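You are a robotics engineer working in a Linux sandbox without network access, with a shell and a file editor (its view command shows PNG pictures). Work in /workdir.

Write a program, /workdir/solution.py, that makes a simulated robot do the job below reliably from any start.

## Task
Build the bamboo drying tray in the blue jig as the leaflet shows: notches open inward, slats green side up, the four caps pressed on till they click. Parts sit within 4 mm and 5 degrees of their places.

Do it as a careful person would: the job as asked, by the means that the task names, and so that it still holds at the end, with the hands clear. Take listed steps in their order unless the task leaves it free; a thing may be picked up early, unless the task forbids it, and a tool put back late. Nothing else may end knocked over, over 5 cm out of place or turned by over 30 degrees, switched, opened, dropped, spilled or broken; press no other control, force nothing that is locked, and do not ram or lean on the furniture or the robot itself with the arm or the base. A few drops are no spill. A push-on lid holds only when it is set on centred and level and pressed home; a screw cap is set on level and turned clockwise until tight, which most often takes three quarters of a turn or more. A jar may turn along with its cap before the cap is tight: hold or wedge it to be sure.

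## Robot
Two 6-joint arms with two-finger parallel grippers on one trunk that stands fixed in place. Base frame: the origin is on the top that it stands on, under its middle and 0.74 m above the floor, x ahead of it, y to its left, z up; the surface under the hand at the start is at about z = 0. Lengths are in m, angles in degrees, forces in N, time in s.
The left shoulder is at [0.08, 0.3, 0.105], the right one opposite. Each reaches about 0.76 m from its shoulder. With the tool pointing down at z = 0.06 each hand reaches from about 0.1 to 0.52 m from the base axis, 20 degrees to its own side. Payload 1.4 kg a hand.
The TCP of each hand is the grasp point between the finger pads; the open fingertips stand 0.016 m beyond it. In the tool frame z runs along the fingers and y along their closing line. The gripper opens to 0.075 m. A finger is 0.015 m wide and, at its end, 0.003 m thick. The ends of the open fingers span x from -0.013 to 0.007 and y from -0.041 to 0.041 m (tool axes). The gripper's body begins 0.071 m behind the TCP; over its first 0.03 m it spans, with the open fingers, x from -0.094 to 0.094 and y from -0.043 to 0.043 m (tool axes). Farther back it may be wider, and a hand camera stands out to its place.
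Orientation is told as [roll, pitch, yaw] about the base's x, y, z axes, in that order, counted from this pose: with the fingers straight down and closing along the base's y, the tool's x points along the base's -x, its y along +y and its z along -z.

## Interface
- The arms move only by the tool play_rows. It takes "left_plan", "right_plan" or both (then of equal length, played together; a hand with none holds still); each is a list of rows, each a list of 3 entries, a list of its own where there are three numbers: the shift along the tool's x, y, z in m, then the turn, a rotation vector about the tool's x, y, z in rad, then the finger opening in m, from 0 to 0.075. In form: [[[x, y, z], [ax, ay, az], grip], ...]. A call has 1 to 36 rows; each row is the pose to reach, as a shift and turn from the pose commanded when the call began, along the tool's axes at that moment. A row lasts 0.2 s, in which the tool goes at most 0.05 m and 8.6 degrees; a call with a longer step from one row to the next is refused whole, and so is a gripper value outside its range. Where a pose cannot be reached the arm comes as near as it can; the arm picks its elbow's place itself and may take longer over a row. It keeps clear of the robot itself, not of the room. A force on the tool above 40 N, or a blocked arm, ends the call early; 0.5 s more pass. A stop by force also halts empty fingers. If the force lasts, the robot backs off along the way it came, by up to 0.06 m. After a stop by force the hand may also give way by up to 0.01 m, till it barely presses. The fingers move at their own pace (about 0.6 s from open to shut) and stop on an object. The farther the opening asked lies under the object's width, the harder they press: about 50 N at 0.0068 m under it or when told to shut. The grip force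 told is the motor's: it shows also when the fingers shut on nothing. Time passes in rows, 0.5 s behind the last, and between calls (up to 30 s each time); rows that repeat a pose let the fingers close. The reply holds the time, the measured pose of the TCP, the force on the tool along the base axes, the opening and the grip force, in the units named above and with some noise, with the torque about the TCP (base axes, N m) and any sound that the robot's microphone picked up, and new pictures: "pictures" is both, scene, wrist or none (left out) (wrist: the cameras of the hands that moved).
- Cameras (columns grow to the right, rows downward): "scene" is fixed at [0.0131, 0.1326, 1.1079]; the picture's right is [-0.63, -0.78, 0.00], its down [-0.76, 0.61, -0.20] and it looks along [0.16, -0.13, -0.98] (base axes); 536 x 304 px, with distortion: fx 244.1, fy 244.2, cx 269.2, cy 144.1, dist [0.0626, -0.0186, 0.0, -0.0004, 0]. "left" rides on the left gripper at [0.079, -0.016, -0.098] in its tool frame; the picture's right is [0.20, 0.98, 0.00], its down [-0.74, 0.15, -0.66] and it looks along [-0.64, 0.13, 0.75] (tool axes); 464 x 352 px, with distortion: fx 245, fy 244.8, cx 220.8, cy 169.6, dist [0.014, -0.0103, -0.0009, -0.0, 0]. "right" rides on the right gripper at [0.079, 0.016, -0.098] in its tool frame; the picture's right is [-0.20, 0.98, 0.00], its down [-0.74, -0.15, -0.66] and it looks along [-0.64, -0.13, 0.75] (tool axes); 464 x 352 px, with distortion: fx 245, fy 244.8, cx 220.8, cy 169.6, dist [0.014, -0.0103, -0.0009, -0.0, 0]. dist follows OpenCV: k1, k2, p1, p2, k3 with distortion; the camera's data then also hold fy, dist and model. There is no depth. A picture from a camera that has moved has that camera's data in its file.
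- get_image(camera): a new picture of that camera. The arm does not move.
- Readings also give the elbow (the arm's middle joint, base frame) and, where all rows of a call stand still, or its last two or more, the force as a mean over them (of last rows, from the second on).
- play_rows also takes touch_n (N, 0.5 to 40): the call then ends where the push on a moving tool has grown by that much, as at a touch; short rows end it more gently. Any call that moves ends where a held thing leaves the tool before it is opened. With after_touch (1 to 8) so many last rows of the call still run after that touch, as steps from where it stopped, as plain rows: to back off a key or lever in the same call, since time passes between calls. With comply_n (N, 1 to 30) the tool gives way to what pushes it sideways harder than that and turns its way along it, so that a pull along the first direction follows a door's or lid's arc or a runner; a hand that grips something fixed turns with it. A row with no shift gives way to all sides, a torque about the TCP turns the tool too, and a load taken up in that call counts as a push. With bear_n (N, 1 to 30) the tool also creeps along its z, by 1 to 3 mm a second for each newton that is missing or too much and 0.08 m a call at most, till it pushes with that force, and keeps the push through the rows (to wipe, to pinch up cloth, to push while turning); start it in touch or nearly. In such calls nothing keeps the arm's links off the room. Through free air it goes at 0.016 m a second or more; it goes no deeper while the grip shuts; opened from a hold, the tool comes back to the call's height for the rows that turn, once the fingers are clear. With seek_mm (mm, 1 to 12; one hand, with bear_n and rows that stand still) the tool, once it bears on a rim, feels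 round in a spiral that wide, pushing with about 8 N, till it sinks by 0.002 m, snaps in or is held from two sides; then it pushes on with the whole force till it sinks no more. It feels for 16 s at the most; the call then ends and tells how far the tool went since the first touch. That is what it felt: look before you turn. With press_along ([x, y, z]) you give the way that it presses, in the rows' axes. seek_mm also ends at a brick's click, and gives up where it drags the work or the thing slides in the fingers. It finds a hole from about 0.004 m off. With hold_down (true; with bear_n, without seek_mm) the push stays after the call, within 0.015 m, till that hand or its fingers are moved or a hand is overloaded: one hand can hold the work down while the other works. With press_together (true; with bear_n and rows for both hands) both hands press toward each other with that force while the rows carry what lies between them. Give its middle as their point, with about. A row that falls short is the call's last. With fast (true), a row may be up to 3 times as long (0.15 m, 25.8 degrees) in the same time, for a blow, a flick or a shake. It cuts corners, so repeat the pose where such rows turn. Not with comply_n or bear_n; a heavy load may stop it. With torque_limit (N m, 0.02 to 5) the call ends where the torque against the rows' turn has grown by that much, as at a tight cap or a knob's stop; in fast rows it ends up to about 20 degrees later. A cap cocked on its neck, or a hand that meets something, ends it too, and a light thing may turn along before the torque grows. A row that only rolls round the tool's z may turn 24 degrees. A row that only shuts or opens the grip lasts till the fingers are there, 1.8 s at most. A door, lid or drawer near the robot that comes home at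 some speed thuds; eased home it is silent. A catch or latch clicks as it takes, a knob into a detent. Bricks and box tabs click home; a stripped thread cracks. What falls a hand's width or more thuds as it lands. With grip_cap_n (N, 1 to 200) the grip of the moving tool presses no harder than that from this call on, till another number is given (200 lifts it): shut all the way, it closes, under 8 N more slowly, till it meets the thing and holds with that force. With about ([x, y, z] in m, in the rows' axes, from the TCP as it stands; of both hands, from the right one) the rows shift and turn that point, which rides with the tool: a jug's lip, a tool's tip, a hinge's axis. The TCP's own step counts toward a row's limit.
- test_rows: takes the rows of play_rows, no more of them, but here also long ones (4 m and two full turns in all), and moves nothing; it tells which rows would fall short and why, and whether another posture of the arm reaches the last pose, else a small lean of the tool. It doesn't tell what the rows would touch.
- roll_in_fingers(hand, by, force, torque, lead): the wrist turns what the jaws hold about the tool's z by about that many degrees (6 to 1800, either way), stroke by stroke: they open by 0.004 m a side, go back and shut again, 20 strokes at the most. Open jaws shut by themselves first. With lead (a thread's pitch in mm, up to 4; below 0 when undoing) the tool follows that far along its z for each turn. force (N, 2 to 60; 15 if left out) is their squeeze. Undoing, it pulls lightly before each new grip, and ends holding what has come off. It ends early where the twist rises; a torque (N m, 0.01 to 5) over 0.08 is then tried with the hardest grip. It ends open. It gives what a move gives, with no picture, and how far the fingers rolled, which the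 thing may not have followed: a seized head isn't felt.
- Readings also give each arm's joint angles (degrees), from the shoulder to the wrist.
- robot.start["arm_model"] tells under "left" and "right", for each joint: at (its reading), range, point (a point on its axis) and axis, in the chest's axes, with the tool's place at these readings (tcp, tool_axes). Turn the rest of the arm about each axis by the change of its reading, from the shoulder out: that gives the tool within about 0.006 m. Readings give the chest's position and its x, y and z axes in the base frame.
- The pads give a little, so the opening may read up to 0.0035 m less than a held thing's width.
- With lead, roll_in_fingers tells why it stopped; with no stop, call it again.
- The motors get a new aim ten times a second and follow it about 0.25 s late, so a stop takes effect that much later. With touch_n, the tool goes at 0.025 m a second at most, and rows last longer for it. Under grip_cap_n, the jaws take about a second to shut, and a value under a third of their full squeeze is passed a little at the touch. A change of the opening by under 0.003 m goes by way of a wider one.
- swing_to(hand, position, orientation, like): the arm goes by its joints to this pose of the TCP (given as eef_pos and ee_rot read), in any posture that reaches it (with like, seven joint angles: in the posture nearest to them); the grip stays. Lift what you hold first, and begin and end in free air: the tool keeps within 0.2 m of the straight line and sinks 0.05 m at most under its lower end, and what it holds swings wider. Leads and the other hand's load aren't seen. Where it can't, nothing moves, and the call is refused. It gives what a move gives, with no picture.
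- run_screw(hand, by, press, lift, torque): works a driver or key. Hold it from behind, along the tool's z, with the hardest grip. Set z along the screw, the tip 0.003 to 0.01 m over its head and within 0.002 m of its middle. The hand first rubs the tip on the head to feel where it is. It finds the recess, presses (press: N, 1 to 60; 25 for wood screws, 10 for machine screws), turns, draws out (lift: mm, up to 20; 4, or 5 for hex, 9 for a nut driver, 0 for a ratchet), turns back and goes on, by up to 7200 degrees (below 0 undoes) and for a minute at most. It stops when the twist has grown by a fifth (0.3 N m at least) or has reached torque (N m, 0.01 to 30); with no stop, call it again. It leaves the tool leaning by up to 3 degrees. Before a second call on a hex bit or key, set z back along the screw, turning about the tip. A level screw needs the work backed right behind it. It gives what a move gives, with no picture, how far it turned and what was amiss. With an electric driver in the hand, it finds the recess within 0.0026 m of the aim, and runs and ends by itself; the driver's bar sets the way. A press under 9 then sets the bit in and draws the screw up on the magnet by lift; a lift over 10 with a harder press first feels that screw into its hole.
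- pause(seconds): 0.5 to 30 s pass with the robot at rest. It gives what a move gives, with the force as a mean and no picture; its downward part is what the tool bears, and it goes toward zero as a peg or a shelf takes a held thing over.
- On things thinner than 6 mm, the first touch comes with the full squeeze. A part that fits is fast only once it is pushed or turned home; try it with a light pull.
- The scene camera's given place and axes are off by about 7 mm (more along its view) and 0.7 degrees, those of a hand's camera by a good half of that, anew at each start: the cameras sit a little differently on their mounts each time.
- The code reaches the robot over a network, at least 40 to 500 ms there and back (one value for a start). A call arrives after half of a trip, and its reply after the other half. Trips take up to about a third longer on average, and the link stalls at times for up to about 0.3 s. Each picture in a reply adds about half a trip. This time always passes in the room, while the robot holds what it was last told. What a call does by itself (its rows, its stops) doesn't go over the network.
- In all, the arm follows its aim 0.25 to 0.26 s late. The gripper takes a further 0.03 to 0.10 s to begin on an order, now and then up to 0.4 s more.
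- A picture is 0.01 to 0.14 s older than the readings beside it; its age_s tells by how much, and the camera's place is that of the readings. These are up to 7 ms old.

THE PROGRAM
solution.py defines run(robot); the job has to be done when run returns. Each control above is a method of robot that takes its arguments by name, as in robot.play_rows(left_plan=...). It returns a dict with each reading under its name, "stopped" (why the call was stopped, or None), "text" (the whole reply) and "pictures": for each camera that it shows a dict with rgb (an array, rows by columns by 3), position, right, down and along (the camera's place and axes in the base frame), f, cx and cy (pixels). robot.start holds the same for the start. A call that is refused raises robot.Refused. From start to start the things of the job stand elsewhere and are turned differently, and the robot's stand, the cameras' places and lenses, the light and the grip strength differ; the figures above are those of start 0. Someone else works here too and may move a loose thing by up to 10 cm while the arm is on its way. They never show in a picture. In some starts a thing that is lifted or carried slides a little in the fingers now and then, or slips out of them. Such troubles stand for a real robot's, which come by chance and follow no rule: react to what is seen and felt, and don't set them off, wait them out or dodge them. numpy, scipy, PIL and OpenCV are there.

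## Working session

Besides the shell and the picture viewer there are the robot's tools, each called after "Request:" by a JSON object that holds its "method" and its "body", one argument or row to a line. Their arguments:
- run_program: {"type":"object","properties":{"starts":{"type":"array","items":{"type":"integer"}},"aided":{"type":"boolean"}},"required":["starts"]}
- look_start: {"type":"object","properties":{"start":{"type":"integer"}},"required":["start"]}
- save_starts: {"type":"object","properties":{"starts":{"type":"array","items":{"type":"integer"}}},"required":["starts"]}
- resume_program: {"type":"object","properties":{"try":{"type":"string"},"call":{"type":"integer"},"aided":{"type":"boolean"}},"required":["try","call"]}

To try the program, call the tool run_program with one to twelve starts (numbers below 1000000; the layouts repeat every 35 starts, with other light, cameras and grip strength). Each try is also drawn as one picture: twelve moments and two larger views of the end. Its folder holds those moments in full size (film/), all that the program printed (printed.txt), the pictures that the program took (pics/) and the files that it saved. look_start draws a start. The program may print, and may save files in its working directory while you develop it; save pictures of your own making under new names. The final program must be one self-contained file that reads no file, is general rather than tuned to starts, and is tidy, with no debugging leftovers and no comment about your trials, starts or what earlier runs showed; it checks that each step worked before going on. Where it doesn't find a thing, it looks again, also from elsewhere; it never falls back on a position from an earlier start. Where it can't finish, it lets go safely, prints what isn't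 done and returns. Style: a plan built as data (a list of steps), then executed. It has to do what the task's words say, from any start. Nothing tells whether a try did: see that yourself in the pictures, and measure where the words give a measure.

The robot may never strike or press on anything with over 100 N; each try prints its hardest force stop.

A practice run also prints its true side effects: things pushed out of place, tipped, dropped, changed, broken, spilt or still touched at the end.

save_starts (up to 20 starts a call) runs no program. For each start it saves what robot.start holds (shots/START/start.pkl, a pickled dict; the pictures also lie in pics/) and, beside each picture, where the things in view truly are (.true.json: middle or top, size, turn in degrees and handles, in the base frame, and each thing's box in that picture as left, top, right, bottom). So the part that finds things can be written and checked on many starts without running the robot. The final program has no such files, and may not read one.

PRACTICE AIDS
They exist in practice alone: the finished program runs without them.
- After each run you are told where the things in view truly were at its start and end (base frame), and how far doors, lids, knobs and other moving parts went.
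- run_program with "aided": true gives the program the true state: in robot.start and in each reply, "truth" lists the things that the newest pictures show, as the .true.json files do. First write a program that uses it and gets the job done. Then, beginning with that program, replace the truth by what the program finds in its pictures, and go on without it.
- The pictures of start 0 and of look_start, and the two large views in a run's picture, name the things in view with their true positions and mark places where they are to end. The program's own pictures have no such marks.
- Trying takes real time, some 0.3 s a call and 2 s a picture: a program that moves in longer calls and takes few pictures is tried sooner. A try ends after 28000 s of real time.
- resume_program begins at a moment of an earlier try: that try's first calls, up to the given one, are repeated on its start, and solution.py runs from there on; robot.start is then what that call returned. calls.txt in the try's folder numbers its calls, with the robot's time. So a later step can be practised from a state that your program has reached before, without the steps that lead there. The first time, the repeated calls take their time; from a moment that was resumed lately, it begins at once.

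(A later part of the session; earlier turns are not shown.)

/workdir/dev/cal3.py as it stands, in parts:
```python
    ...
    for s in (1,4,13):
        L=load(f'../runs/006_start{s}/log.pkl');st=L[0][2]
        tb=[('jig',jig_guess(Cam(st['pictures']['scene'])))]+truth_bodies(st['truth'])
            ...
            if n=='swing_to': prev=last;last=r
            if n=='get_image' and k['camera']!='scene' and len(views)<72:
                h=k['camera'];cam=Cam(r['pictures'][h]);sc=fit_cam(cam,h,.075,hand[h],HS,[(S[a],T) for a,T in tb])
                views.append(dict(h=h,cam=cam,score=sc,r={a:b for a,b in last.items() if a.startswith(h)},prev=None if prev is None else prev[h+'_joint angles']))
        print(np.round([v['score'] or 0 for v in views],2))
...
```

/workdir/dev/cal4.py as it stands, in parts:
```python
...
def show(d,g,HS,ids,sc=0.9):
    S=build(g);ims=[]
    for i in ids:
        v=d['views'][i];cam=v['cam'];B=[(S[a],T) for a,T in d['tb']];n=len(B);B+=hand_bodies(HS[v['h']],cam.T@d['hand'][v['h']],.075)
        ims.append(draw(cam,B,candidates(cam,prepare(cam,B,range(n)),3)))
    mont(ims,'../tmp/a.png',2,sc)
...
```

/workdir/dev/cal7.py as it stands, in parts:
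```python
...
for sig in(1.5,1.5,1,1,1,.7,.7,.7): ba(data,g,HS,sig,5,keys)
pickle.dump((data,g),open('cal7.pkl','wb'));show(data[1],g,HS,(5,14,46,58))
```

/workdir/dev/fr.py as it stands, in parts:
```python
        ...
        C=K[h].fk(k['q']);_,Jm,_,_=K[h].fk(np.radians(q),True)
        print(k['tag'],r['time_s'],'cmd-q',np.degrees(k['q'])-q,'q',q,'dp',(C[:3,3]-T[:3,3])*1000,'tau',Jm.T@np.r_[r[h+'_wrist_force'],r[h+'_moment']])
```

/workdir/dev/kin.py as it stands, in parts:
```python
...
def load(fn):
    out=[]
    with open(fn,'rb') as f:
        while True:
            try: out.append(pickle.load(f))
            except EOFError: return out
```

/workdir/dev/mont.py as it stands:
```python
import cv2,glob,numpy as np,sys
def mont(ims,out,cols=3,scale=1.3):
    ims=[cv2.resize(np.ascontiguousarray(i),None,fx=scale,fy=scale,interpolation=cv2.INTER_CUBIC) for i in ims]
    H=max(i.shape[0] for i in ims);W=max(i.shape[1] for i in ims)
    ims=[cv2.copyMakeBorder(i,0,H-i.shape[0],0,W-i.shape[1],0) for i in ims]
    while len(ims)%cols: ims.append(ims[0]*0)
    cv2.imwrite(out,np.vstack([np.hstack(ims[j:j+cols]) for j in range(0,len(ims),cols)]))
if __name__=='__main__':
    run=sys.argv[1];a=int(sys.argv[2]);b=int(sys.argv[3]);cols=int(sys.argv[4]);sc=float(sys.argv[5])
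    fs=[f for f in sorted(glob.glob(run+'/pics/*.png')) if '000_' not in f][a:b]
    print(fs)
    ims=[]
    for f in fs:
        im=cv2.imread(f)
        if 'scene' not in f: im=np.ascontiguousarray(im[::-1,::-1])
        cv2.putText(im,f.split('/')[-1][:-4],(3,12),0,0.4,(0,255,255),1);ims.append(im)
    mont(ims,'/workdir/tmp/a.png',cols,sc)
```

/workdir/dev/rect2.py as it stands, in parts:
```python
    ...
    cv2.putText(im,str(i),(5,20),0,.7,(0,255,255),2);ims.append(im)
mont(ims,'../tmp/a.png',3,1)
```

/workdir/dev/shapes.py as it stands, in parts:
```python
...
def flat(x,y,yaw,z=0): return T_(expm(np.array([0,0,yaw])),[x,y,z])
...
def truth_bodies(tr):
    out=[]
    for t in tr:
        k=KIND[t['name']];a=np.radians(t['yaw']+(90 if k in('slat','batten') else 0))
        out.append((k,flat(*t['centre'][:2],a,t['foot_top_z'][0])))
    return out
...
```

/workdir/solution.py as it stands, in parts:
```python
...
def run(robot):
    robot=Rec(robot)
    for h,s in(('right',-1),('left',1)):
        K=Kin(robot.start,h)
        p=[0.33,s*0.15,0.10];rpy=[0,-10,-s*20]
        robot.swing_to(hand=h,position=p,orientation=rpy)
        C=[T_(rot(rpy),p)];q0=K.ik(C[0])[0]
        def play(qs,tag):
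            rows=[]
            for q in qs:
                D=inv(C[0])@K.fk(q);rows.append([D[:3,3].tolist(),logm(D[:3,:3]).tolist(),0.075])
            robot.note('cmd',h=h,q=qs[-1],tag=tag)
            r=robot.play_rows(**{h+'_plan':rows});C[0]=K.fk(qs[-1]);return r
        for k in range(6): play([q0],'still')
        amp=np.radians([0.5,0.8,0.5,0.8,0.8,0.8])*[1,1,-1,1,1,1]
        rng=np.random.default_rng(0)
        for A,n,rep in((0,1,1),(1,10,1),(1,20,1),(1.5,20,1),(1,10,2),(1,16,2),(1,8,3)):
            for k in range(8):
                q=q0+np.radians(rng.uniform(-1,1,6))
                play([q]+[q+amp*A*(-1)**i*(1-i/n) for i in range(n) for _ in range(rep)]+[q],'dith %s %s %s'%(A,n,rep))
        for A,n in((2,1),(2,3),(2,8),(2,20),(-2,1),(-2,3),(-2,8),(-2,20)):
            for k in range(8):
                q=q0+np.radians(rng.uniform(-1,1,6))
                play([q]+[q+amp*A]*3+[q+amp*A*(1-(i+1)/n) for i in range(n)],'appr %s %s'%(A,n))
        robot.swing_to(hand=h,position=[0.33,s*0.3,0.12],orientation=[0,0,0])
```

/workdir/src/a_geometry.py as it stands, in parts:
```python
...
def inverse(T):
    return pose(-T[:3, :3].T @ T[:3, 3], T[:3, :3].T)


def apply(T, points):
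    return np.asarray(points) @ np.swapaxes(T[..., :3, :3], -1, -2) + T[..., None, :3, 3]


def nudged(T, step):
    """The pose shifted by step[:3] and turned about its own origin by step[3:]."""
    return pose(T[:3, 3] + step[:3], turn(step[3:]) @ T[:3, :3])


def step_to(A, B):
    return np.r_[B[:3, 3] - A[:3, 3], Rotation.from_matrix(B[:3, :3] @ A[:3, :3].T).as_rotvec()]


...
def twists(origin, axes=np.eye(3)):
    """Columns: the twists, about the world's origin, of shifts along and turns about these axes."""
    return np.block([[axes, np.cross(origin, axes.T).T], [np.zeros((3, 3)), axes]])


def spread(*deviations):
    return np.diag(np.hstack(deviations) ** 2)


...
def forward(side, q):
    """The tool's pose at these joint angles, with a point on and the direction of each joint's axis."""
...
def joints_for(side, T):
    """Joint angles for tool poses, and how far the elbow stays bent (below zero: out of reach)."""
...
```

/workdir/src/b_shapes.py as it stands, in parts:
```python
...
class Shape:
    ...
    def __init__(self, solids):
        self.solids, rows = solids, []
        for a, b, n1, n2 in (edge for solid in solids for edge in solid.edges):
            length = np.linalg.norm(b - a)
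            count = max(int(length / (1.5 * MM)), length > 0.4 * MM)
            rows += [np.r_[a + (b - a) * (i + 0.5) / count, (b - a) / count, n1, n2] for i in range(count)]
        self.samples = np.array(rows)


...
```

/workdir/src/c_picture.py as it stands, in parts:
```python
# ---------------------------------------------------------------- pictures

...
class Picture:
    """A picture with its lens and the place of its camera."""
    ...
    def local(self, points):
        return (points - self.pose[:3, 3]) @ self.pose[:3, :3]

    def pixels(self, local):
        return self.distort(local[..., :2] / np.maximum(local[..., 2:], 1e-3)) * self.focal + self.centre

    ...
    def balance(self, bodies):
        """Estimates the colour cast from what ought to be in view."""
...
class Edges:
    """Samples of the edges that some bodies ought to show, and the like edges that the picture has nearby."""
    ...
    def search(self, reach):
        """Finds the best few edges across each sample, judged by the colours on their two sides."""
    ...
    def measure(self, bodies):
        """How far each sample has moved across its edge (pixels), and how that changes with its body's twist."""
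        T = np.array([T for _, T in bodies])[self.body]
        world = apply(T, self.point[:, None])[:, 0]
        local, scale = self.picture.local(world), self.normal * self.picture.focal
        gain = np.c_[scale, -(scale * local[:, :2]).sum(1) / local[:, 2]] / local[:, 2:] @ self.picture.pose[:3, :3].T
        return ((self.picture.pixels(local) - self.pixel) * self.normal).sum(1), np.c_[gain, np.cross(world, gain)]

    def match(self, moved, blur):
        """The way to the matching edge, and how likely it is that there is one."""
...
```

```bash
cd /workdir/src; cat > d_belief.py <<'E'
# ---------------------------------------------------------------- what is known: arms and parts in one filter

def tool_reading(reply, side):
    axes = Rotation.from_euler("xyz", reply[side + "_ee_rot"], degrees=True).as_matrix() @ TOOL_DOWN
    return pose(reply[side + "_eef_pos"], axes)


def on_table(shift, yaw):
    """The doubt about a part that lies flat on something known."""
    return spread(shift, shift, 0.05 * MM, 0.02 * DEG, 0.02 * DEG, yaw)


class Filter:
    def __init__(self):
        self.mean, self.cov = np.zeros(0), np.zeros((0, 0))

    def add(self, cov, mean=0.0):
        at = np.arange(len(cov)) + len(self.mean)
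        self.mean, self.cov = np.r_[self.mean, np.zeros(len(cov)) + mean], block_diag(self.cov, cov)
        return at

    def loosen(self, at, cov):
        self.cov[np.ix_(at, at)] += cov

    def reset(self, at, cov):
        self.mean[at] = self.cov[at] = self.cov[:, at] = 0
        self.loosen(at, cov)


class ArmModel:
    """Where an arm's tool and camera truly are, given its readings."""
    PLAY = 0.09 * DEG

    def __init__(self, state, start, side, base):
        self.state, self.side, self.anchor = state, side, base
        self.reading = tool_reading(start, side)
        self.q, self.opening = joints_for(side, self.reading)[0], start[side + "_gripper_width"]
        self.mount = inverse(self.reading) @ Picture(start["pictures"][side]).pose
        # The joints' zero errors are largely made up for in the usual posture.
        T, points, axes = forward(side, np.array([0, 25, 77, 78, 0, 0]) * DEG)
        tied = np.eye(12)
        tied[:3, 6:] = -base[:3, :3] @ np.cross(axes, T[:3, 3] - points).T
        doubt = spread(np.array([15, 15, 4]) * MM, np.array([0.5, 0.7, 1.5, 0.6, 0.8, 0.8, 2.7, 2.7, 2.2]) * DEG)
        self.base, self.zeros = np.split(state.add(tied @ doubt @ tied.T), 2)
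        self.sag = state.add(spread(np.array([0, 1, 1, 2, 2, 0]) * DEG), np.array([0, 0.7, 0.5, 6, 3.6, 0]) * DEG)
        self.play = state.add(spread([self.PLAY] * 6))
        self.seat = state.add(spread([4 * MM] * 3, [0.45 * DEG] * 3))

    def read(self, reply):
        self.reading, self.opening = tool_reading(reply, self.side), reply[self.side + "_gripper_width"]
        q = joints_for(self.side, self.reading)[0]
        travel, self.q, state = np.abs(q - self.q), q, self.state
        kept = np.exp(-travel / (1.5 * DEG))
        state.mean[self.play] *= kept
        state.cov[self.play] *= kept[:, None]
        state.cov[:, self.play] *= kept
        state.loosen(self.play, np.diag(self.PLAY ** 2 * (1 - kept ** 2)))
        state.loosen(self.zeros, np.diag((0.03 * DEG) ** 2 * travel))

    def levers(self, q):
        T, points, axes = forward(self.side, q)
        return -np.cross(axes, apply(T, [[0.035, 0, -0.11]]) - points)[:, 2]

    def joint_errors(self, q, x):
        return x[self.zeros] + x[self.play] + x[self.sag] * self.levers(q)

    def base_pose(self):
        return nudged(self.anchor, self.state.mean[self.base])

    def tool(self, x=None):
        """The tool's pose, and its twist for a change of each entry of the state."""
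        x = self.state.mean if x is None else x
        base = nudged(self.anchor, x[self.base])
        T, points, axes = forward(self.side, self.q + self.joint_errors(self.q, x))
        axes = axes @ base[:3, :3].T
        screws, change = np.c_[np.cross(apply(base, points), axes), axes].T, np.zeros((6, len(x)))
        change[:, self.base], change[:, self.sag] = twists(base[:3, 3]), screws * self.levers(self.q)
        change[:, self.zeros] = change[:, self.play] = screws
        return base @ T, change

    def camera(self, x):
        tool, change = self.tool(x)
        T = tool @ nudged(self.mount, x[self.seat])
        change[:, self.seat] = twists(T[:3, 3], tool[:3, :3])
        return T, change

    def joints(self, T):
        """The joint readings that put the tool at these poses, and the least room left to any limit."""
        q, bent = joints_for(self.side, inverse(self.base_pose()) @ T)
        q = q - (self.joint_errors(q, self.state.mean) if q.ndim == 1 else self.state.mean[self.zeros])
        room = np.minimum(q - LIMITS[:, 0], LIMITS[:, 1] - q).min(-1)
        return q, np.minimum(room, np.minimum(bent, q[..., 2] - BEND) - 10 * DEG)

    def tool_at(self, q):
        return self.base_pose() @ forward(self.side, q + self.joint_errors(q, self.state.mean))[0]

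    def bodies(self, tool):
        jaws = [tool @ pose((0, s * self.opening / 2, 0)) for s in (1, -1)]
        return [*zip(FINGERS[self.side], jaws), (PALM, tool)]


class Part:
    """A part's pose: in the jig's frame, or in the tool's frame while a hand holds it."""

    def __init__(self, state, kind, T, doubt):
        self.state, self.kind, self.anchor, self.at = state, kind, T, state.add(doubt)
        self.holder, self.slot, self.score, self.misses = None, None, None, 0

    def put(self, T, doubt, holder=None):
        self.anchor, self.holder = T, holder
        self.state.reset(self.at, doubt)

    def loosen(self, doubt):
        self.state.loosen(self.at, doubt)

    def doubt(self):
        return np.sqrt(np.diag(self.state.cov)[self.at])

    def own_pose(self, x=None):
        return nudged(self.anchor, (self.state.mean if x is None else x)[self.at])

    def placed(self, x, tool=None):
        frame, change = (tool or self.holder.tool(x)) if self.holder else (np.eye(4), np.zeros((6, len(x))))
        T, change = frame @ self.own_pose(x), change.copy()
        change[:, self.at] = twists(T[:3, 3], frame[:3, :3])
        return T, change

    @property
    def pose(self):
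        return self.placed(self.state.mean)[0]


@dataclass
class Fit:
    mean: np.ndarray
    cov: np.ndarray
    scores: dict
    overall: float


class Belief:
    def __init__(self, start, base):
        self.state = Filter()
        self.arms = {side: ArmModel(self.state, start, side, base) for side in SHOULDER}
        self.parts = [Part(self.state, "jig", np.eye(4), np.zeros((6, 6)))]

    def add(self, kind, T, doubt):
        self.parts.append(Part(self.state, kind, T, doubt))
        return self.parts[-1]

    def view(self, arm, picture, x):
        """Puts the camera where the state says; gives the bodies, and how each moves against the camera."""
        picture.pose, camera_change = arm.camera(x)
        tool = arm.tool(x)
        placed = [part.placed(x, tool if part.holder is arm else None) for part in self.parts]
        bodies = [(SHAPES[part.kind], T) for part, (T, _) in zip(self.parts, placed)] + arm.bodies(tool[0])
        return bodies, np.array([change for _, change in placed] + [tool[1]] * 3) - camera_change

    def fit(self, arm, picture, fingers=False):
        """Fits the state to a hand's picture, from coarse to fine.  Nothing is changed yet."""
        mean, cov, count = self.state.mean, self.state.cov, len(self.parts)
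        wanted = (count, count + 1) if fingers else range(count)
        x, shrink = mean.copy(), 1.0
        bodies, changes = self.view(arm, picture, x)
        picture.balance(bodies)
        for _ in range(5):
            edges = Edges(picture, bodies, wanted)
            if len(edges.body) < 15:
                return Fit(mean, cov, {}, 0.0)
            moved, gain = edges.measure(bodies)
            relative = changes @ cov @ changes.transpose(0, 2, 1)
            doubt = np.sqrt(np.abs(np.einsum("ni,nij,nj->n", gain, relative[edges.body], gain)))
            widest = shrink * np.percentile(doubt, 97)
            edges.search(int(np.clip(2.5 * widest + 2, 3, 60)))
            members = edges.body == np.arange(len(bodies))[:, None]
            for _ in range(5):
                blur = np.hypot(shrink * doubt, 0.7)
                gap, weight = edges.match(moved, blur)
                scores = members @ weight / np.maximum(members.sum(1), 1)
                trust = np.clip((scores - 0.15) / 0.25, 0, 1) * 0.3 / np.sqrt(1 + members.sum(1) / 200)
                weighted = gain * (weight * trust[edges.body] / blur ** 2)[:, None]
                info = (members @ (weighted[:, :, None] * gain[:, None]).reshape(-1, 36)).reshape(-1, 6, 6)
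                stacked = changes.reshape(-1, len(x))
                info = stacked.T @ (info @ changes).reshape(-1, len(x))
                pull = stacked.T @ (members @ (weighted * gap[:, None])).ravel()
                after = np.linalg.solve(np.eye(len(x)) + cov @ info, cov)
                x = mean + after @ (pull + info @ (x - mean))
                bodies, changes = self.view(arm, picture, x)
                moved, gain = edges.measure(bodies)
                shrink *= 0.72
            if widest < 2.5:
                break
        weight = edges.match(moved, np.full(len(moved), 0.7))[1]
        picture.bodies, picture.edges = bodies, edges
        scores = {part: (weight[seen].mean(), seen.sum()) for part, seen in zip(self.parts, members) if seen.any()}
        return Fit(x, (after + after.T) / 2, scores, weight.mean())

    def accept(self, fit):
        self.state.mean, self.state.cov = fit.mean.copy(), fit.cov.copy()
        for part in self.parts:
            part.anchor = part.own_pose()
            self.state.mean[part.at] = 0


E
cat > ../dev/make.py <<'E'
import glob,sys
s=''.join(open(f).read() for f in sorted(glob.glob('/workdir/src/*.py'))).rstrip()+'\n'
open('/workdir/dev/core.py','w').write(s)
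if len(sys.argv)>1 and sys.argv[1]=='final': open('/workdir/solution.py','w').write(s)
E
cat > ../dev/show.py <<'E'
import cv2,numpy as np
from mont import mont
def draw(pic,scale=2,text='',flip=True):
    import core as C
    im=cv2.resize(np.ascontiguousarray(pic.image[:,:,::-1].clip(0,255).astype(np.uint8)),None,fx=scale,fy=scale,interpolation=cv2.INTER_CUBIC)
    if hasattr(pic,'edges'):
        E=pic.edges;moved,_=E.measure(pic.bodies);w=E.match(moved,np.full(len(moved),.7))[1]
        T=np.array([T for _,T in pic.bodies])[E.body];u=(pic.pixels(pic.local(C.apply(T,E.point[:,None])[:,0]))+.5)*scale-.5
        for a,o in zip(u,w): cv2.circle(im,tuple(np.round(a*4).astype(int)),3,(0,255,0) if o>.5 else (0,0,255),-1,cv2.LINE_AA,2)
    if flip: im=np.ascontiguousarray(im[::-1,::-1])
    cv2.putText(im,text,(4,20),0,.6,(0,255,255),1,cv2.LINE_AA)
    return im
E
cd ../dev; python3 make.py; cat > t1.py <<'E'
import os;os.environ['OPENBLAS_NUM_THREADS']='1'
from core import *
import kin,pickle,sys,time
from shapes import truth_bodies
from show import *
np.set_printoptions(linewidth=200,suppress=True,precision=2)
s=int(sys.argv[1]);L=kin.load(f'../runs/006_start{s}/log.pkl');st=L[0][2]
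jig=pickle.load(open('cal7.pkl','rb'))[0][s]['tb'][0][1]
rng=np.random.default_rng(0);B=Belief(st,inverse(jig@flat(.008,-.01,.01)))
tb=[(k,inverse(jig)@T) for k,T in truth_bodies(st['truth'])]
for h,a in B.arms.items():
    p=Picture(st['pictures'][h]);f=B.fit(a,p,True);B.accept(f);print(h,f.overall,B.state.mean[a.seat]*1000)
ims=[];n=0;t0=time.time()
for k,T in tb: B.add(k,T,on_table(.002,.02))
for name,k,r in L[1:]:
    if name=='swing_to':
        for a in B.arms.values(): a.read(r)
    if name=='get_image' and k['camera']!='scene' and n<72:
        a=B.arms[k['camera']];p=Picture(r['pictures'][a.side]);T0=a.tool()[0];f=B.fit(a,p);n+=1
        if f.overall>.45: B.accept(f)
        print(n,a.side,'%.2f'%f.overall,step_to(T0,a.tool()[0])*np.repeat([1e3,57.3],3),' '.join('%s:%.2f/%d'%(q.kind[:2],*v) for q,v in f.scores.items() if v[1]>20 and v[0]<.6))
        if str(n) in sys.argv[2:]: ims.append(draw(p,text=str(n)))
print(time.time()-t0)
for a in B.arms.values(): print(np.degrees(B.state.mean[a.zeros]),np.degrees(B.state.mean[a.sag]))
print(np.array([step_to(T,p.pose)[[0,1,5]]*[1e3,1e3,57] for (k,T),p in zip(tb,B.parts[1:])]).T)
if ims: mont(ims,'../tmp/a.png',2,.9)
E
python3 t1.py 1 1 2 37 38 | cut -c1-150
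```

```text
Traceback (most recent call last):
  File "/workdir/dev/t1.py", line 2, in <module>
    from core import *
  File "/workdir/dev/core.py", line 199, in <module>
    SHAPES = part_shapes()
  File "/workdir/dev/core.py", line 179, in part_shapes
    "batten": Shape([bar(0.0897, 0.0118, 0, BATTEN_TOP, BROWN)] + pins),
              ~~~~~^^^^^^^^^^^^^^^^^^^^^^^^^^^^^^^^^^^^^^^^^^^^^^^^^^^^
  File "/workdir/dev/core.py", line 145, in __init__
    rows += [np.r_[a + (b - a) * (i + 0.5) / count, (b - a) / count, n1, n2] for i in range(count)]
                                                                                      ~~~~~^^^^^^^
TypeError: 'numpy.bool' object cannot be interpreted as an integer
```

```bash
cd /workdir/dev; sed -i 's/count = max(int(length \/ (1.5 \* MM)), length > 0.4 \* MM)/count = int(max(length \/ (1.5 * MM), length > 0.4 * MM))/' ../src/b_shapes.py; python3 make.py; python3 t1.py 1 1 2 37 38 | cut -c1-130
```

```text
left 0.9025956575991818 [ -8.6   -2.62   9.5   -1.31 -12.26   6.99]
right 0.912189591306164 [-1.13 -5.34 -0.81 -5.02 -6.88 -7.5 ]
1 right 0.77 [ 8.77 -6.76  5.75  1.85  1.22  2.32] 
2 right 0.83 [ 0.02  2.04 -2.05 -0.57 -0.98 -0.02] 
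3 right 0.78 [-0.98  0.67  0.58  0.22  0.31 -0.25] 
4 right 0.83 [ 1.63 -0.08  0.34  0.15 -0.96  0.42] 
5 right 0.79 [-0.09 -2.07 -0.64 -0.09 -0.13  0.  ] 
6 right 0.73 [ 0.69 -0.44  0.2   0.22 -0.04 -0.12] sl:0.46/30 sl:0.54/51
7 right 0.82 [-0.51 -0.25 -1.99 -0.2   0.24  0.09] 
8 right 0.70 [ 0.81  1.31 -0.13  0.18 -0.19  0.18] sl:0.37/139
9 right 0.80 [ 0.75 -0.32 -0.32  0.03 -0.11 -0.16] 
10 right 0.82 [-1.13 -0.35 -0.21 -0.12  0.21 -0.05] 
11 right 0.79 [ 0.27  0.21  1.02 -0.02 -0.07  0.03] 
12 right 0.80 [-0.49  1.81 -0.16  0.12  0.05  0.21] 
13 right 0.88 [-0.82 -0.21 -1.18 -0.27  0.06  0.22] 
14 right 0.78 [ 0.48 -0.51  0.67  0.02 -0.13 -0.12] 
15 right 0.87 [ 0.06 -1.41 -0.07 -0.13  0.09 -0.24] 
16 right 0.80 [-0.31 -0.38 -0.73 -0.06  0.2  -0.13] 
17 right 0.82 [ 0.27  0.95  0.74  0.05 -0.11  0.2 ] 
18 right 0.81 [ 0.37 -0.06  0.37  0.18 -0.17 -0.14] 
19 right 0.85 [-1.58 -0.02 -0.19 -0.08  0.14  0.29] 
20 right 0.81 [ 0.94 -1.73  0.   -0.09 -0.05 -0.26] 
21 right 0.79 [-0.34  0.5   0.22  0.12  0.03  0.05] 
22 right 0.85 [-0.88 -0.43 -0.96 -0.22  0.13  0.08] 
23 right 0.84 [-1.83  0.79 -0.34  0.04  0.14  0.27] 
24 right 0.82 [ 0.61 -1.78  0.   -0.05 -0.02 -0.28] 
25 right 0.82 [-0.43 -0.07 -0.15 -0.02 -0.05  0.06] 
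26 right 0.82 [ 0.38  0.79  0.25  0.08 -0.09  0.11] 
27 right 0.85 [-0.27  0.76 -0.06  0.14  0.08  0.03] 
28 right 0.86 [-0.93  0.43  0.51  0.13  0.04  0.14] 
29 right 0.81 [-0.35 -0.03 -0.02  0.03  0.   -0.  ] 
30 right 0.81 [ 0.55 -0.43  0.2  -0.05 -0.14 -0.08] sl:0.54/32
31 right 0.76 [ 0.86  0.08 -0.7  -0.11 -0.09  0.07] 
32 right 0.82 [-0.61 -0.31 -0.04  0.01  0.15 -0.12] 
33 right 0.78 [ 0.45 -1.1  -0.02 -0.08 -0.05 -0.29] sl:0.45/43
34 right 0.79 [ 0.37 -1.3   0.27 -0.11 -0.07 -0.12] sl:0.30/89
35 right 0.79 [-0.99  0.94  0.05  0.04  0.07  0.26] sl:0.54/124 sl:0.43/91
36 right 0.81 [ 0.38 -0.76 -0.64 -0.09  0.02 -0.07] sl:0.51/71
37 left 0.85 [ 5.13 -1.59  0.51  1.26  3.77  1.84] 
38 left 0.85 [-0.34 -0.05 -1.12  0.66  0.09 -0.49] 
39 left 0.77 [ 0.89  0.55 -1.66  0.1  -0.32  0.05] 
40 left 0.86 [ 0.87 -0.72  0.25 -0.27 -0.05  0.27] 
41 left 0.84 [-0.48  1.19 -0.71  0.22  0.22  0.04] st:0.44/28
42 left 0.83 [ 0.02  0.25  1.79  0.05 -0.28  0.15] 
43 left 0.82 [-1.03 -1.06 -0.24  0.03  0.14 -0.14] st:0.58/54 st:0.50/25
44 left 0.86 [-1.02 -0.72 -0.7  -0.08  0.37 -0.24] 
45 left 0.88 [-0.87 -0.35 -0.17  0.12  0.07 -0.1 ] 
46 left 0.86 [-0.33 -0.07 -0.42  0.02  0.06  0.06] 
47 left 0.81 [-0.54 -0.17  0.03  0.07  0.01 -0.08] st:0.42/57 st:0.36/23
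48 left 0.86 [ 0.56  1.1  -0.13  0.16 -0.    0.23] 
49 left 0.80 [ 2.14 -0.78  0.66 -0.14 -0.41 -0.04] 
50 left 0.83 [ 0.02  0.99 -0.38  0.15  0.17  0.04] 
51 left 0.80 [ 0.56 -0.66  0.03 -0.09 -0.14 -0.07] 
52 left 0.83 [-0.56 -0.08 -0.86 -0.02  0.14  0.13] 
53 left 0.79 [ 0.9   1.78  1.86  0.14 -0.38  0.21] 
54 left 0.38 [0. 0. 0. 0. 0. 0.] ji:0.57/141 ra:0.29/198 st:0.10/36 ra:0.37/98 st:0.41/56
55 left 0.81 [ 0.25 -0.85 -0.1  -0.1  -0.04 -0.04] st:0.40/30
56 left 0.76 [-0.37  0.14  0.14  0.09  0.02 -0.11] 
57 left 0.86 [-2.09 -0.17 -0.64 -0.02 -0.03  0.01] 
58 left 0.84 [ 0.33 -0.5  -0.42 -0.09  0.02  0.01] 
59 left 0.83 [ 0.1  -0.36  0.48 -0.1  -0.16 -0.02] sl:0.55/86
60 left 0.81 [-0.92  0.65 -0.98  0.16  0.22  0.01] 
61 left 0.89 [ 1.07 -0.6   0.03 -0.15 -0.16 -0.07] 
62 left 0.83 [-0.38  0.42  0.39  0.07  0.03 -0.08] 
63 left 0.85 [-0.31 -1.78 -0.39 -0.24  0.13 -0.19] 
64 left 0.83 [-0.95  1.52 -0.5   0.1   0.18  0.3 ] 
65 left 0.80 [-1.07 -0.41 -0.1  -0.04  0.14 -0.16] 
66 left 0.82 [-0.15  0.65  0.09  0.02  0.02  0.09] st:0.35/36 st:0.51/35
67 left 0.76 [ 1.91 -1.19 -0.36 -0.2  -0.21  0.07] st:0.58/68
68 left 0.85 [-0.34  0.42  0.42  0.05 -0.09 -0.  ] 
69 left 0.88 [-0.18 -0.57  0.15 -0.07 -0.01 -0.06] 
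70 left 0.85 [ 0.82  0.02  0.21  0.11 -0.12 -0.15] 
71 left 0.84 [-0.07  0.49 -0.13  0.08  0.04  0.14] 
72 left 0.87 [-0.86 -0.55 -0.56  0.02  0.3  -0.12] 
15.43188190460205
[ 0.18 -0.19 -0.03  4.64 -0.59 -0.99] [0.   1.31 1.07 3.55 1.05 0.  ]
[ 0.03  0.71  0.3  -0.44  2.15 -2.53] [0.   0.98 1.16 3.6  1.52 0.  ]
[[ 0.23 -0.3   0.85  0.45  0.35  0.12 -0.35  0.09 -0.11 -0.19 -0.18 -0.35 -0.13  0.34  1.42  1.54]
 [-0.09 -0.22 -0.92 -0.29 -0.33 -0.63 -0.05  0.2  -0.01  0.42  0.56  0.23  0.45  0.97  1.66 -0.93]
 [-0.09  0.38 -0.07  0.13  0.14  0.07  0.35  0.15  0.24  0.37  0.19  0.48 -0.72  0.11  0.29 -0.07]]
```

```bash
cd /workdir/dev; sed -i 's/PLAY = 0.09/PLAY = 0.11/; s/np.array(\[0, 0.7, 0.5, 6, 3.6, 0\])/np.array([0, 1, 1, 3.5, 1.5, 0])/' ../src/d_belief.py; python3 make.py; (python3 t1.py 4 | awk '$3<0.68 || NR>74 || NR<4' | cut -c1-150 &  python3 t1.py 13 | awk '$3<0.68 || NR>74|| NR<4' | cut -c1-150; wait);  python3 t1.py 1 54 34 8 66 >/dev/null
```

```text
left 0.9125705105290366 [ 1.89 -1.45 -3.58 -3.78 -3.52  4.92]
right 0.8862042887441691 [ -2.38   0.04   0.19  -8.33  -2.78 -10.4 ]
1 right 0.79 [ 13.03 -21.51   2.43  -3.37   1.69  -0.15] st:0.52/107
4 right 0.18 [0. 0. 0. 0. 0. 0.] ji:0.10/237 ba:0.21/325 ba:0.32/195 sl:0.06/30 sl:0.13/81 sl:0.12/139 sl:0.18/92 sl:0.21/111 ca:0.19/36
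5 right 0.16 [0. 0. 0. 0. 0. 0.] ji:0.08/293 ba:0.22/248 ba:0.20/118 sl:0.44/54 sl:0.25/30 sl:0.32/23 sl:0.02/28 sl:0.14/33 sl:0.09/148 sl:0.07/30
13 right 0.17 [0. 0. 0. 0. 0. 0.] ji:0.09/227 ba:0.24/220 ba:0.23/233 sl:0.03/76 sl:0.16/160 sl:0.15/121 ca:0.22/40
14 right 0.20 [0. 0. 0. 0. 0. 0.] ji:0.10/631 ba:0.36/153 ra:0.38/599 ba:0.43/134 sl:0.03/157 sl:0.04/151 sl:0.01/122 sl:0.06/82 sl:0.14/150
14.690288305282593
[ 0.53 -0.11  0.32  0.81 -4.46 -1.64] [0.   1.26 0.72 2.79 1.87 0.  ]
[ 0.29  0.13 -0.14  4.07 -1.42  1.22] [ 0.    0.54  0.62  0.52 -0.39  0.  ]
[[ 0.33  0.32 -0.19  1.13 -0.37 -0.38  0.67 -0.04  0.55  0.54 -0.05  0.49  1.   -0.14  1.95 -0.06]
 [-0.46 -0.27 -0.51 -0.48 -0.74 -0.96  0.24  0.06  0.84 -0.03  0.44  0.12  0.61 -0.67 -0.31 -0.25]
 [ 0.23 -0.2  -0.23  0.17  0.25 -0.04  0.36 -0.46 -0.28  0.4  -0.42 -0.5   0.04 -0.21 -0.38 -0.06]]
left 0.9085075210640632 [  1.24  -1.05   1.68   1.26 -10.74   8.91]
right 0.8959176285108233 [ 1.46 -2.84 -1.69  0.33 -3.17 -0.34]
1 right 0.79 [  7.49 -15.92   0.53  -1.63   1.5    2.27] st:0.52/67
17 right 0.63 [ 0.59  1.99  0.76  0.21 -0.26  0.07] ra:0.57/420
29 right 0.65 [ 0.34 -2.58 -0.23 -0.14 -0.   -0.29] ji:0.49/201 sl:0.47/21 sl:0.31/104 sl:0.54/54
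15.984734535217285
[ 0.14  0.27  0.14 -0.53  0.11 -0.36] [0.   1.11 0.7  2.53 0.28 0.  ]
[ 0.03  0.21 -0.12  1.77  0.86 -1.82] [ 0.    0.43  0.73  2.82 -0.5   0.  ]
[[ 0.26  0.02 -0.06  0.53 -0.44  0.01  0.05 -0.03 -0.67 -0.38 -0.38  0.18  0.27  0.5   1.07  0.41]
 [-0.17 -0.63 -0.26 -0.14 -1.08 -0.37  0.3   0.72  0.59  0.12  0.59 -0.08  0.44  0.2   0.32 -0.37]
 [-0.05  0.05 -0.18 -0.08  0.2   0.15 -0.07  0.35  0.15  0.06 -0.23  0.17  0.08 -0.12 -0.14  0.1 ]]
```

View /workdir/tmp/a.png

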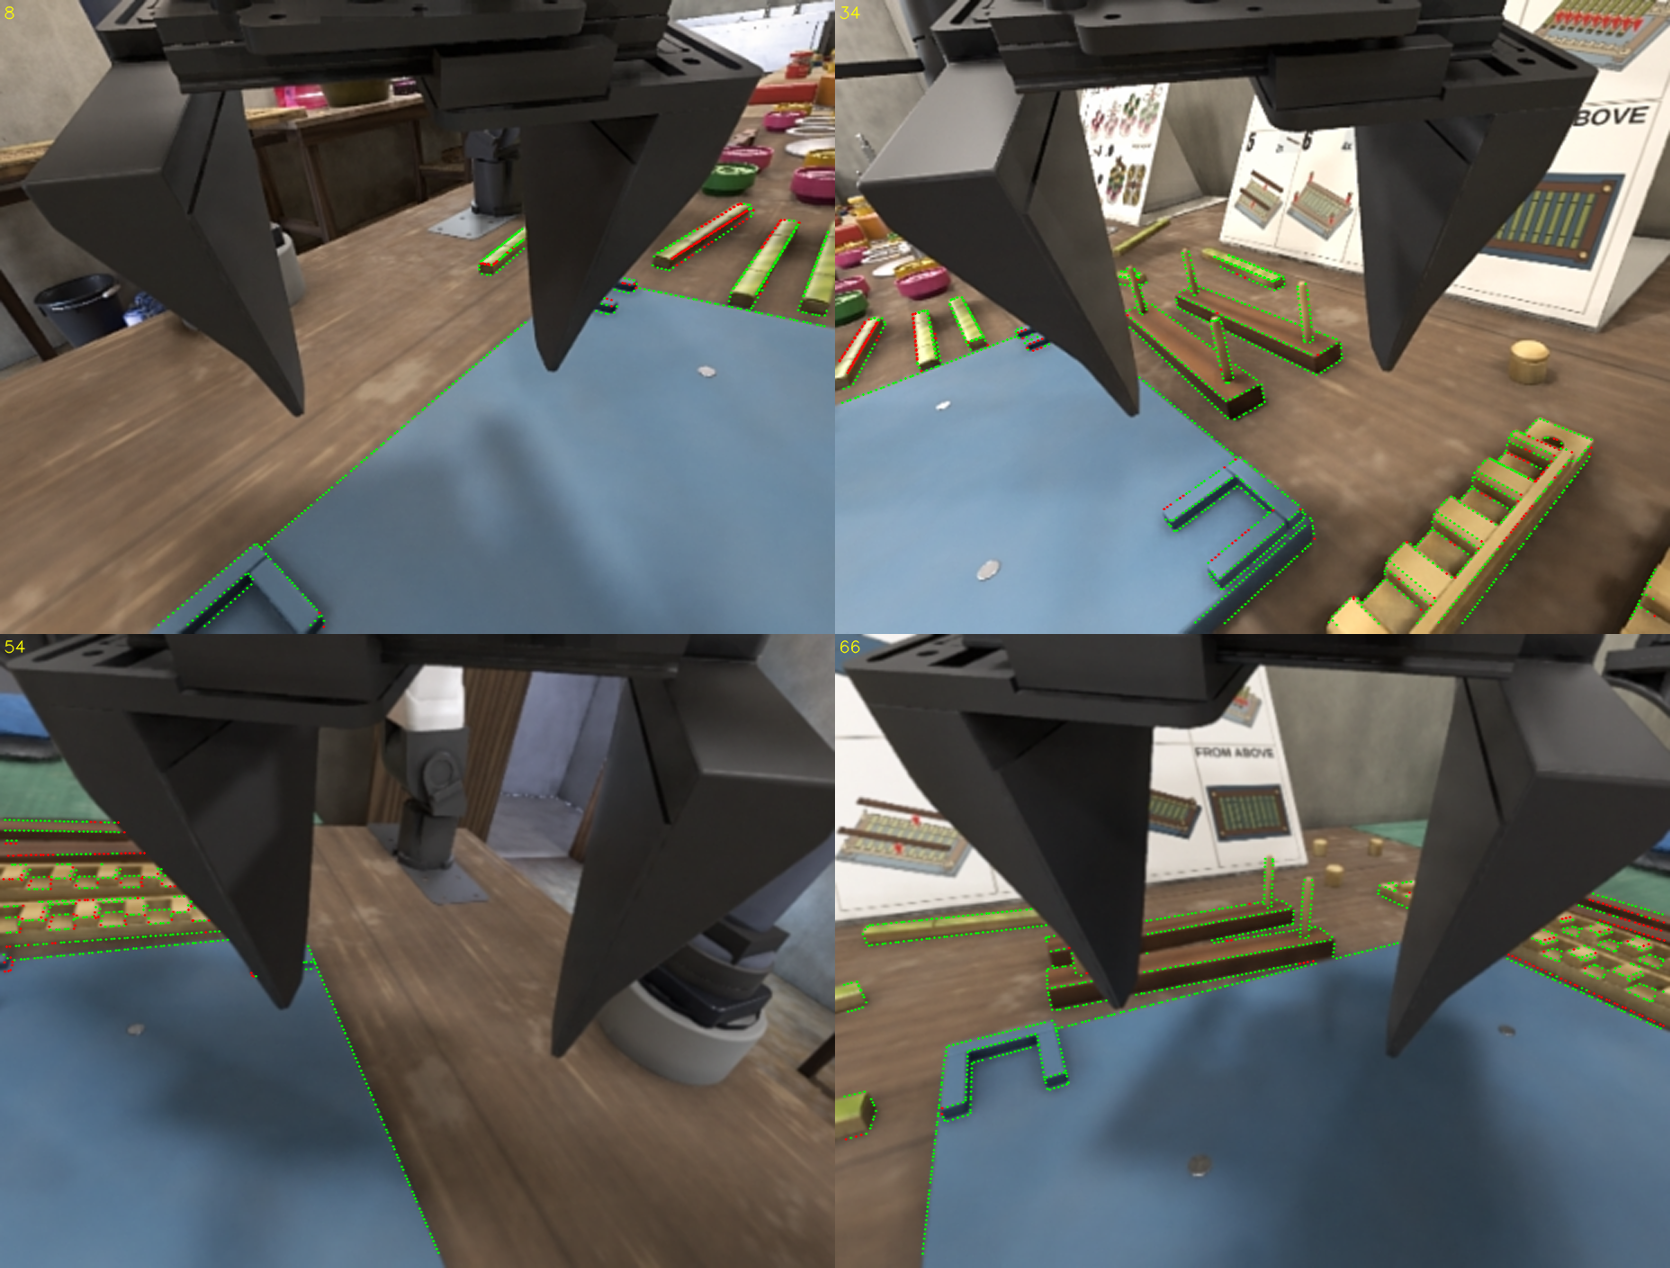

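```bash
cd /workdir/dev; python3 - <<'E'
from core import *
import kin
np.set_printoptions(linewidth=200,suppress=True,precision=1)
for s,ids in((13,(2,3,4,5,6,13,14,15)),(1,(53,54,55))):
  L=kin.load(f'../runs/006_start{s}/log.pkl');st=L[0][2];n=0
  for name,k,r in L[1:]:
    if name=='swing_to': last=r
    if name=='get_image' and k['camera']!='scene':
        n+=1;h=k['camera']
        if n in ids:
            M=inverse(tool_reading(st,h))@Picture(st['pictures'][h]).pose;T=tool_reading(last,h)
            print(n,last[h+'_joint angles'],np.degrees(joints_for(h,T)[0]),step_to(T@M,Picture(r['pictures'][h]).pose)*np.repeat([1e3,57],3),last['stopped'],last[h+'_wrist_force'])
E
python3 t1.py 13 3 4 13 14 >/dev/null
```

```text
2 [8.0, 24.5, 0.0, 82.1, 78.3, 81.9, 32.3] [ 8.  24.5 82.1 78.3  8.  32.2] [ 0.2 -0.7  0.   0.  -0.  -0.1] None [-0.7, 1.1, 0.3]
3 [43.6, 31.6, 0.0, 68.5, 70.1, 84.7, 0.2] [43.6 31.6 68.4 70.1  5.3  0.1] [-0.5 -0.1  0.   0.  -0.   0. ] None [-7.2, -6.4, -3.0]
4 [44.4, 55.0, 0.0, 24.5, 80.9, 97.5, 35.0] [44.4 54.6 25.4 80.4 -7.5 35. ] [-0.8  0.2 -0.2 -0.2 -0.2  0.1] None [-6.5, -7.0, -3.5]
5 [32.3, 12.6, 0.0, 87.7, 72.4, 67.6, -70.6] [ 32.3  12.6  87.7  72.4  22.4 -70.6] [-0.5 -0.   1.5  0.  -0.2  0. ] None [2.3, 2.4, 1.6]
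6 [62.8, 18.5, 0.0, 87.5, 79.5, 73.2, -96.6] [ 62.8  18.5  87.6  79.5  16.8 -96.7] [-1.5 -0.2  0.4 -0.2 -0.   0.2] None [2.2, 1.9, 1.7]
13 [34.4, 51.8, 0.0, 35.5, 80.8, 89.2, -23.9] [ 34.4  51.8  35.5  80.8   0.9 -23.9] [-2.7 -0.9 -0.2 -0.5  0.6  0. ] None [-9.7, -6.0, -4.7]
14 [47.9, 19.7, 0.0, 82.1, 75.0, 85.9, 14.8] [47.9 19.7 82.1 74.9  4.1 14.8] [-1.8 -0.5 -1.5 -0.2  0.1  0.2] None [3.6, 5.1, 3.4]
15 [21.2, 22.6, 0.0, 74.8, 78.4, 93.6, 10.4] [21.2 22.6 74.9 78.4 -3.6 10.4] [-0.7  0.1  0.9 -0.2  0.2 -0. ] None [-5.6, -2.3, -3.5]
53 [2.1, 28.4, 0.0, 73.2, 69.0, 85.4, -0.8] [-2.2 28.4 73.2 68.9 -4.5  0.7] [ 1.9  0.4  3.2 -0.  -0.6  0. ] None [-5.8, 1.2, -3.6]
54 [55.4, 15.1, 0.0, 82.8, 80.9, 73.7, -73.3] [-55.4  15.1  82.8  80.9 -16.2  73.3] [-1.6  1.1 -1.9  0.3  0.3 -0.3] None [2.4, -2.3, 1.6]
55 [69.8, 18.9, 0.0, 82.6, 79.9, 90.3, -76.0] [-69.8  18.9  82.6  79.9   0.3  76. ] [-0.2 -0.1 -0.1 -0.1  0.1 -0.1] None [0.9, -0.1, 2.8]
```

View /workdir/tmp/a.png

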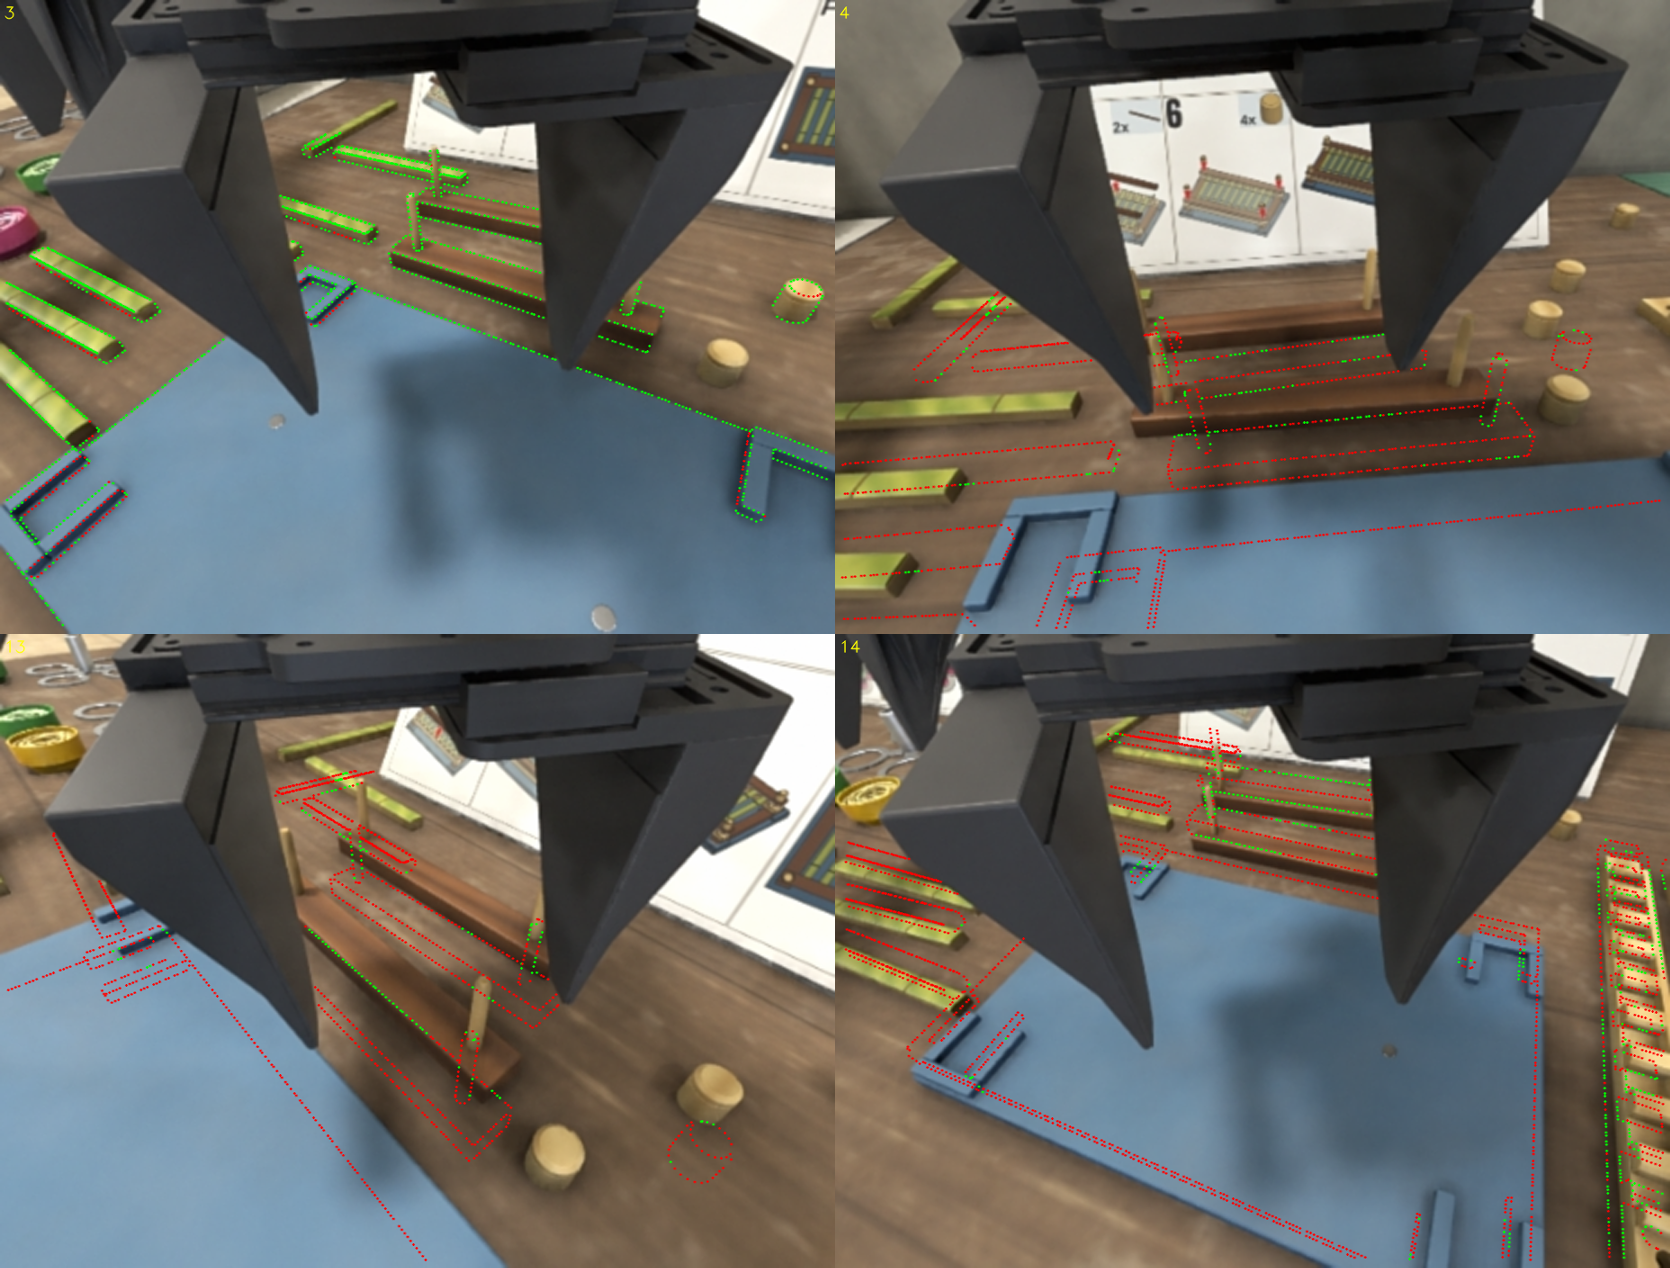

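```bash
cd /workdir/dev
python3 - <<'E'
import cv2,glob,numpy as np,kin
from mont import mont
from core import *
ims=[cv2.imread(f'../shots/{i}/pics/000_left.png')[::-1,::-1] for i in(3,11,20)]+[cv2.resize(cv2.imread('../shots/4/pics/000_scene.png'),(464,264))]
for s in(4,1):
  L=kin.load(f'../runs/006_start{s}/log.pkl');c=[];d=[]
  for name,k,r in L[1:]:
    if name=='get_image' and k['camera']!='scene':
        p=Picture(r['pictures'][k['camera']])
        for X,o in(([.3,.64,.08],c),([-.02,0,.08],d)):
            l=p.local(np.array(X));u=p.pixels(l)
            if l[2]>0 and 30<u[1]<330 and 10<u[0]<450: o.append((-u[1],r['pictures'][k['camera']]['rgb'][::-1,::-1,::-1]))
  for o in(c,d): ims+=[a[1] for a in sorted(o,key=lambda a:-a[0])[:2]]
mont(ims,'../tmp/a.png',4,1)
E
```

```text
(no output)
```

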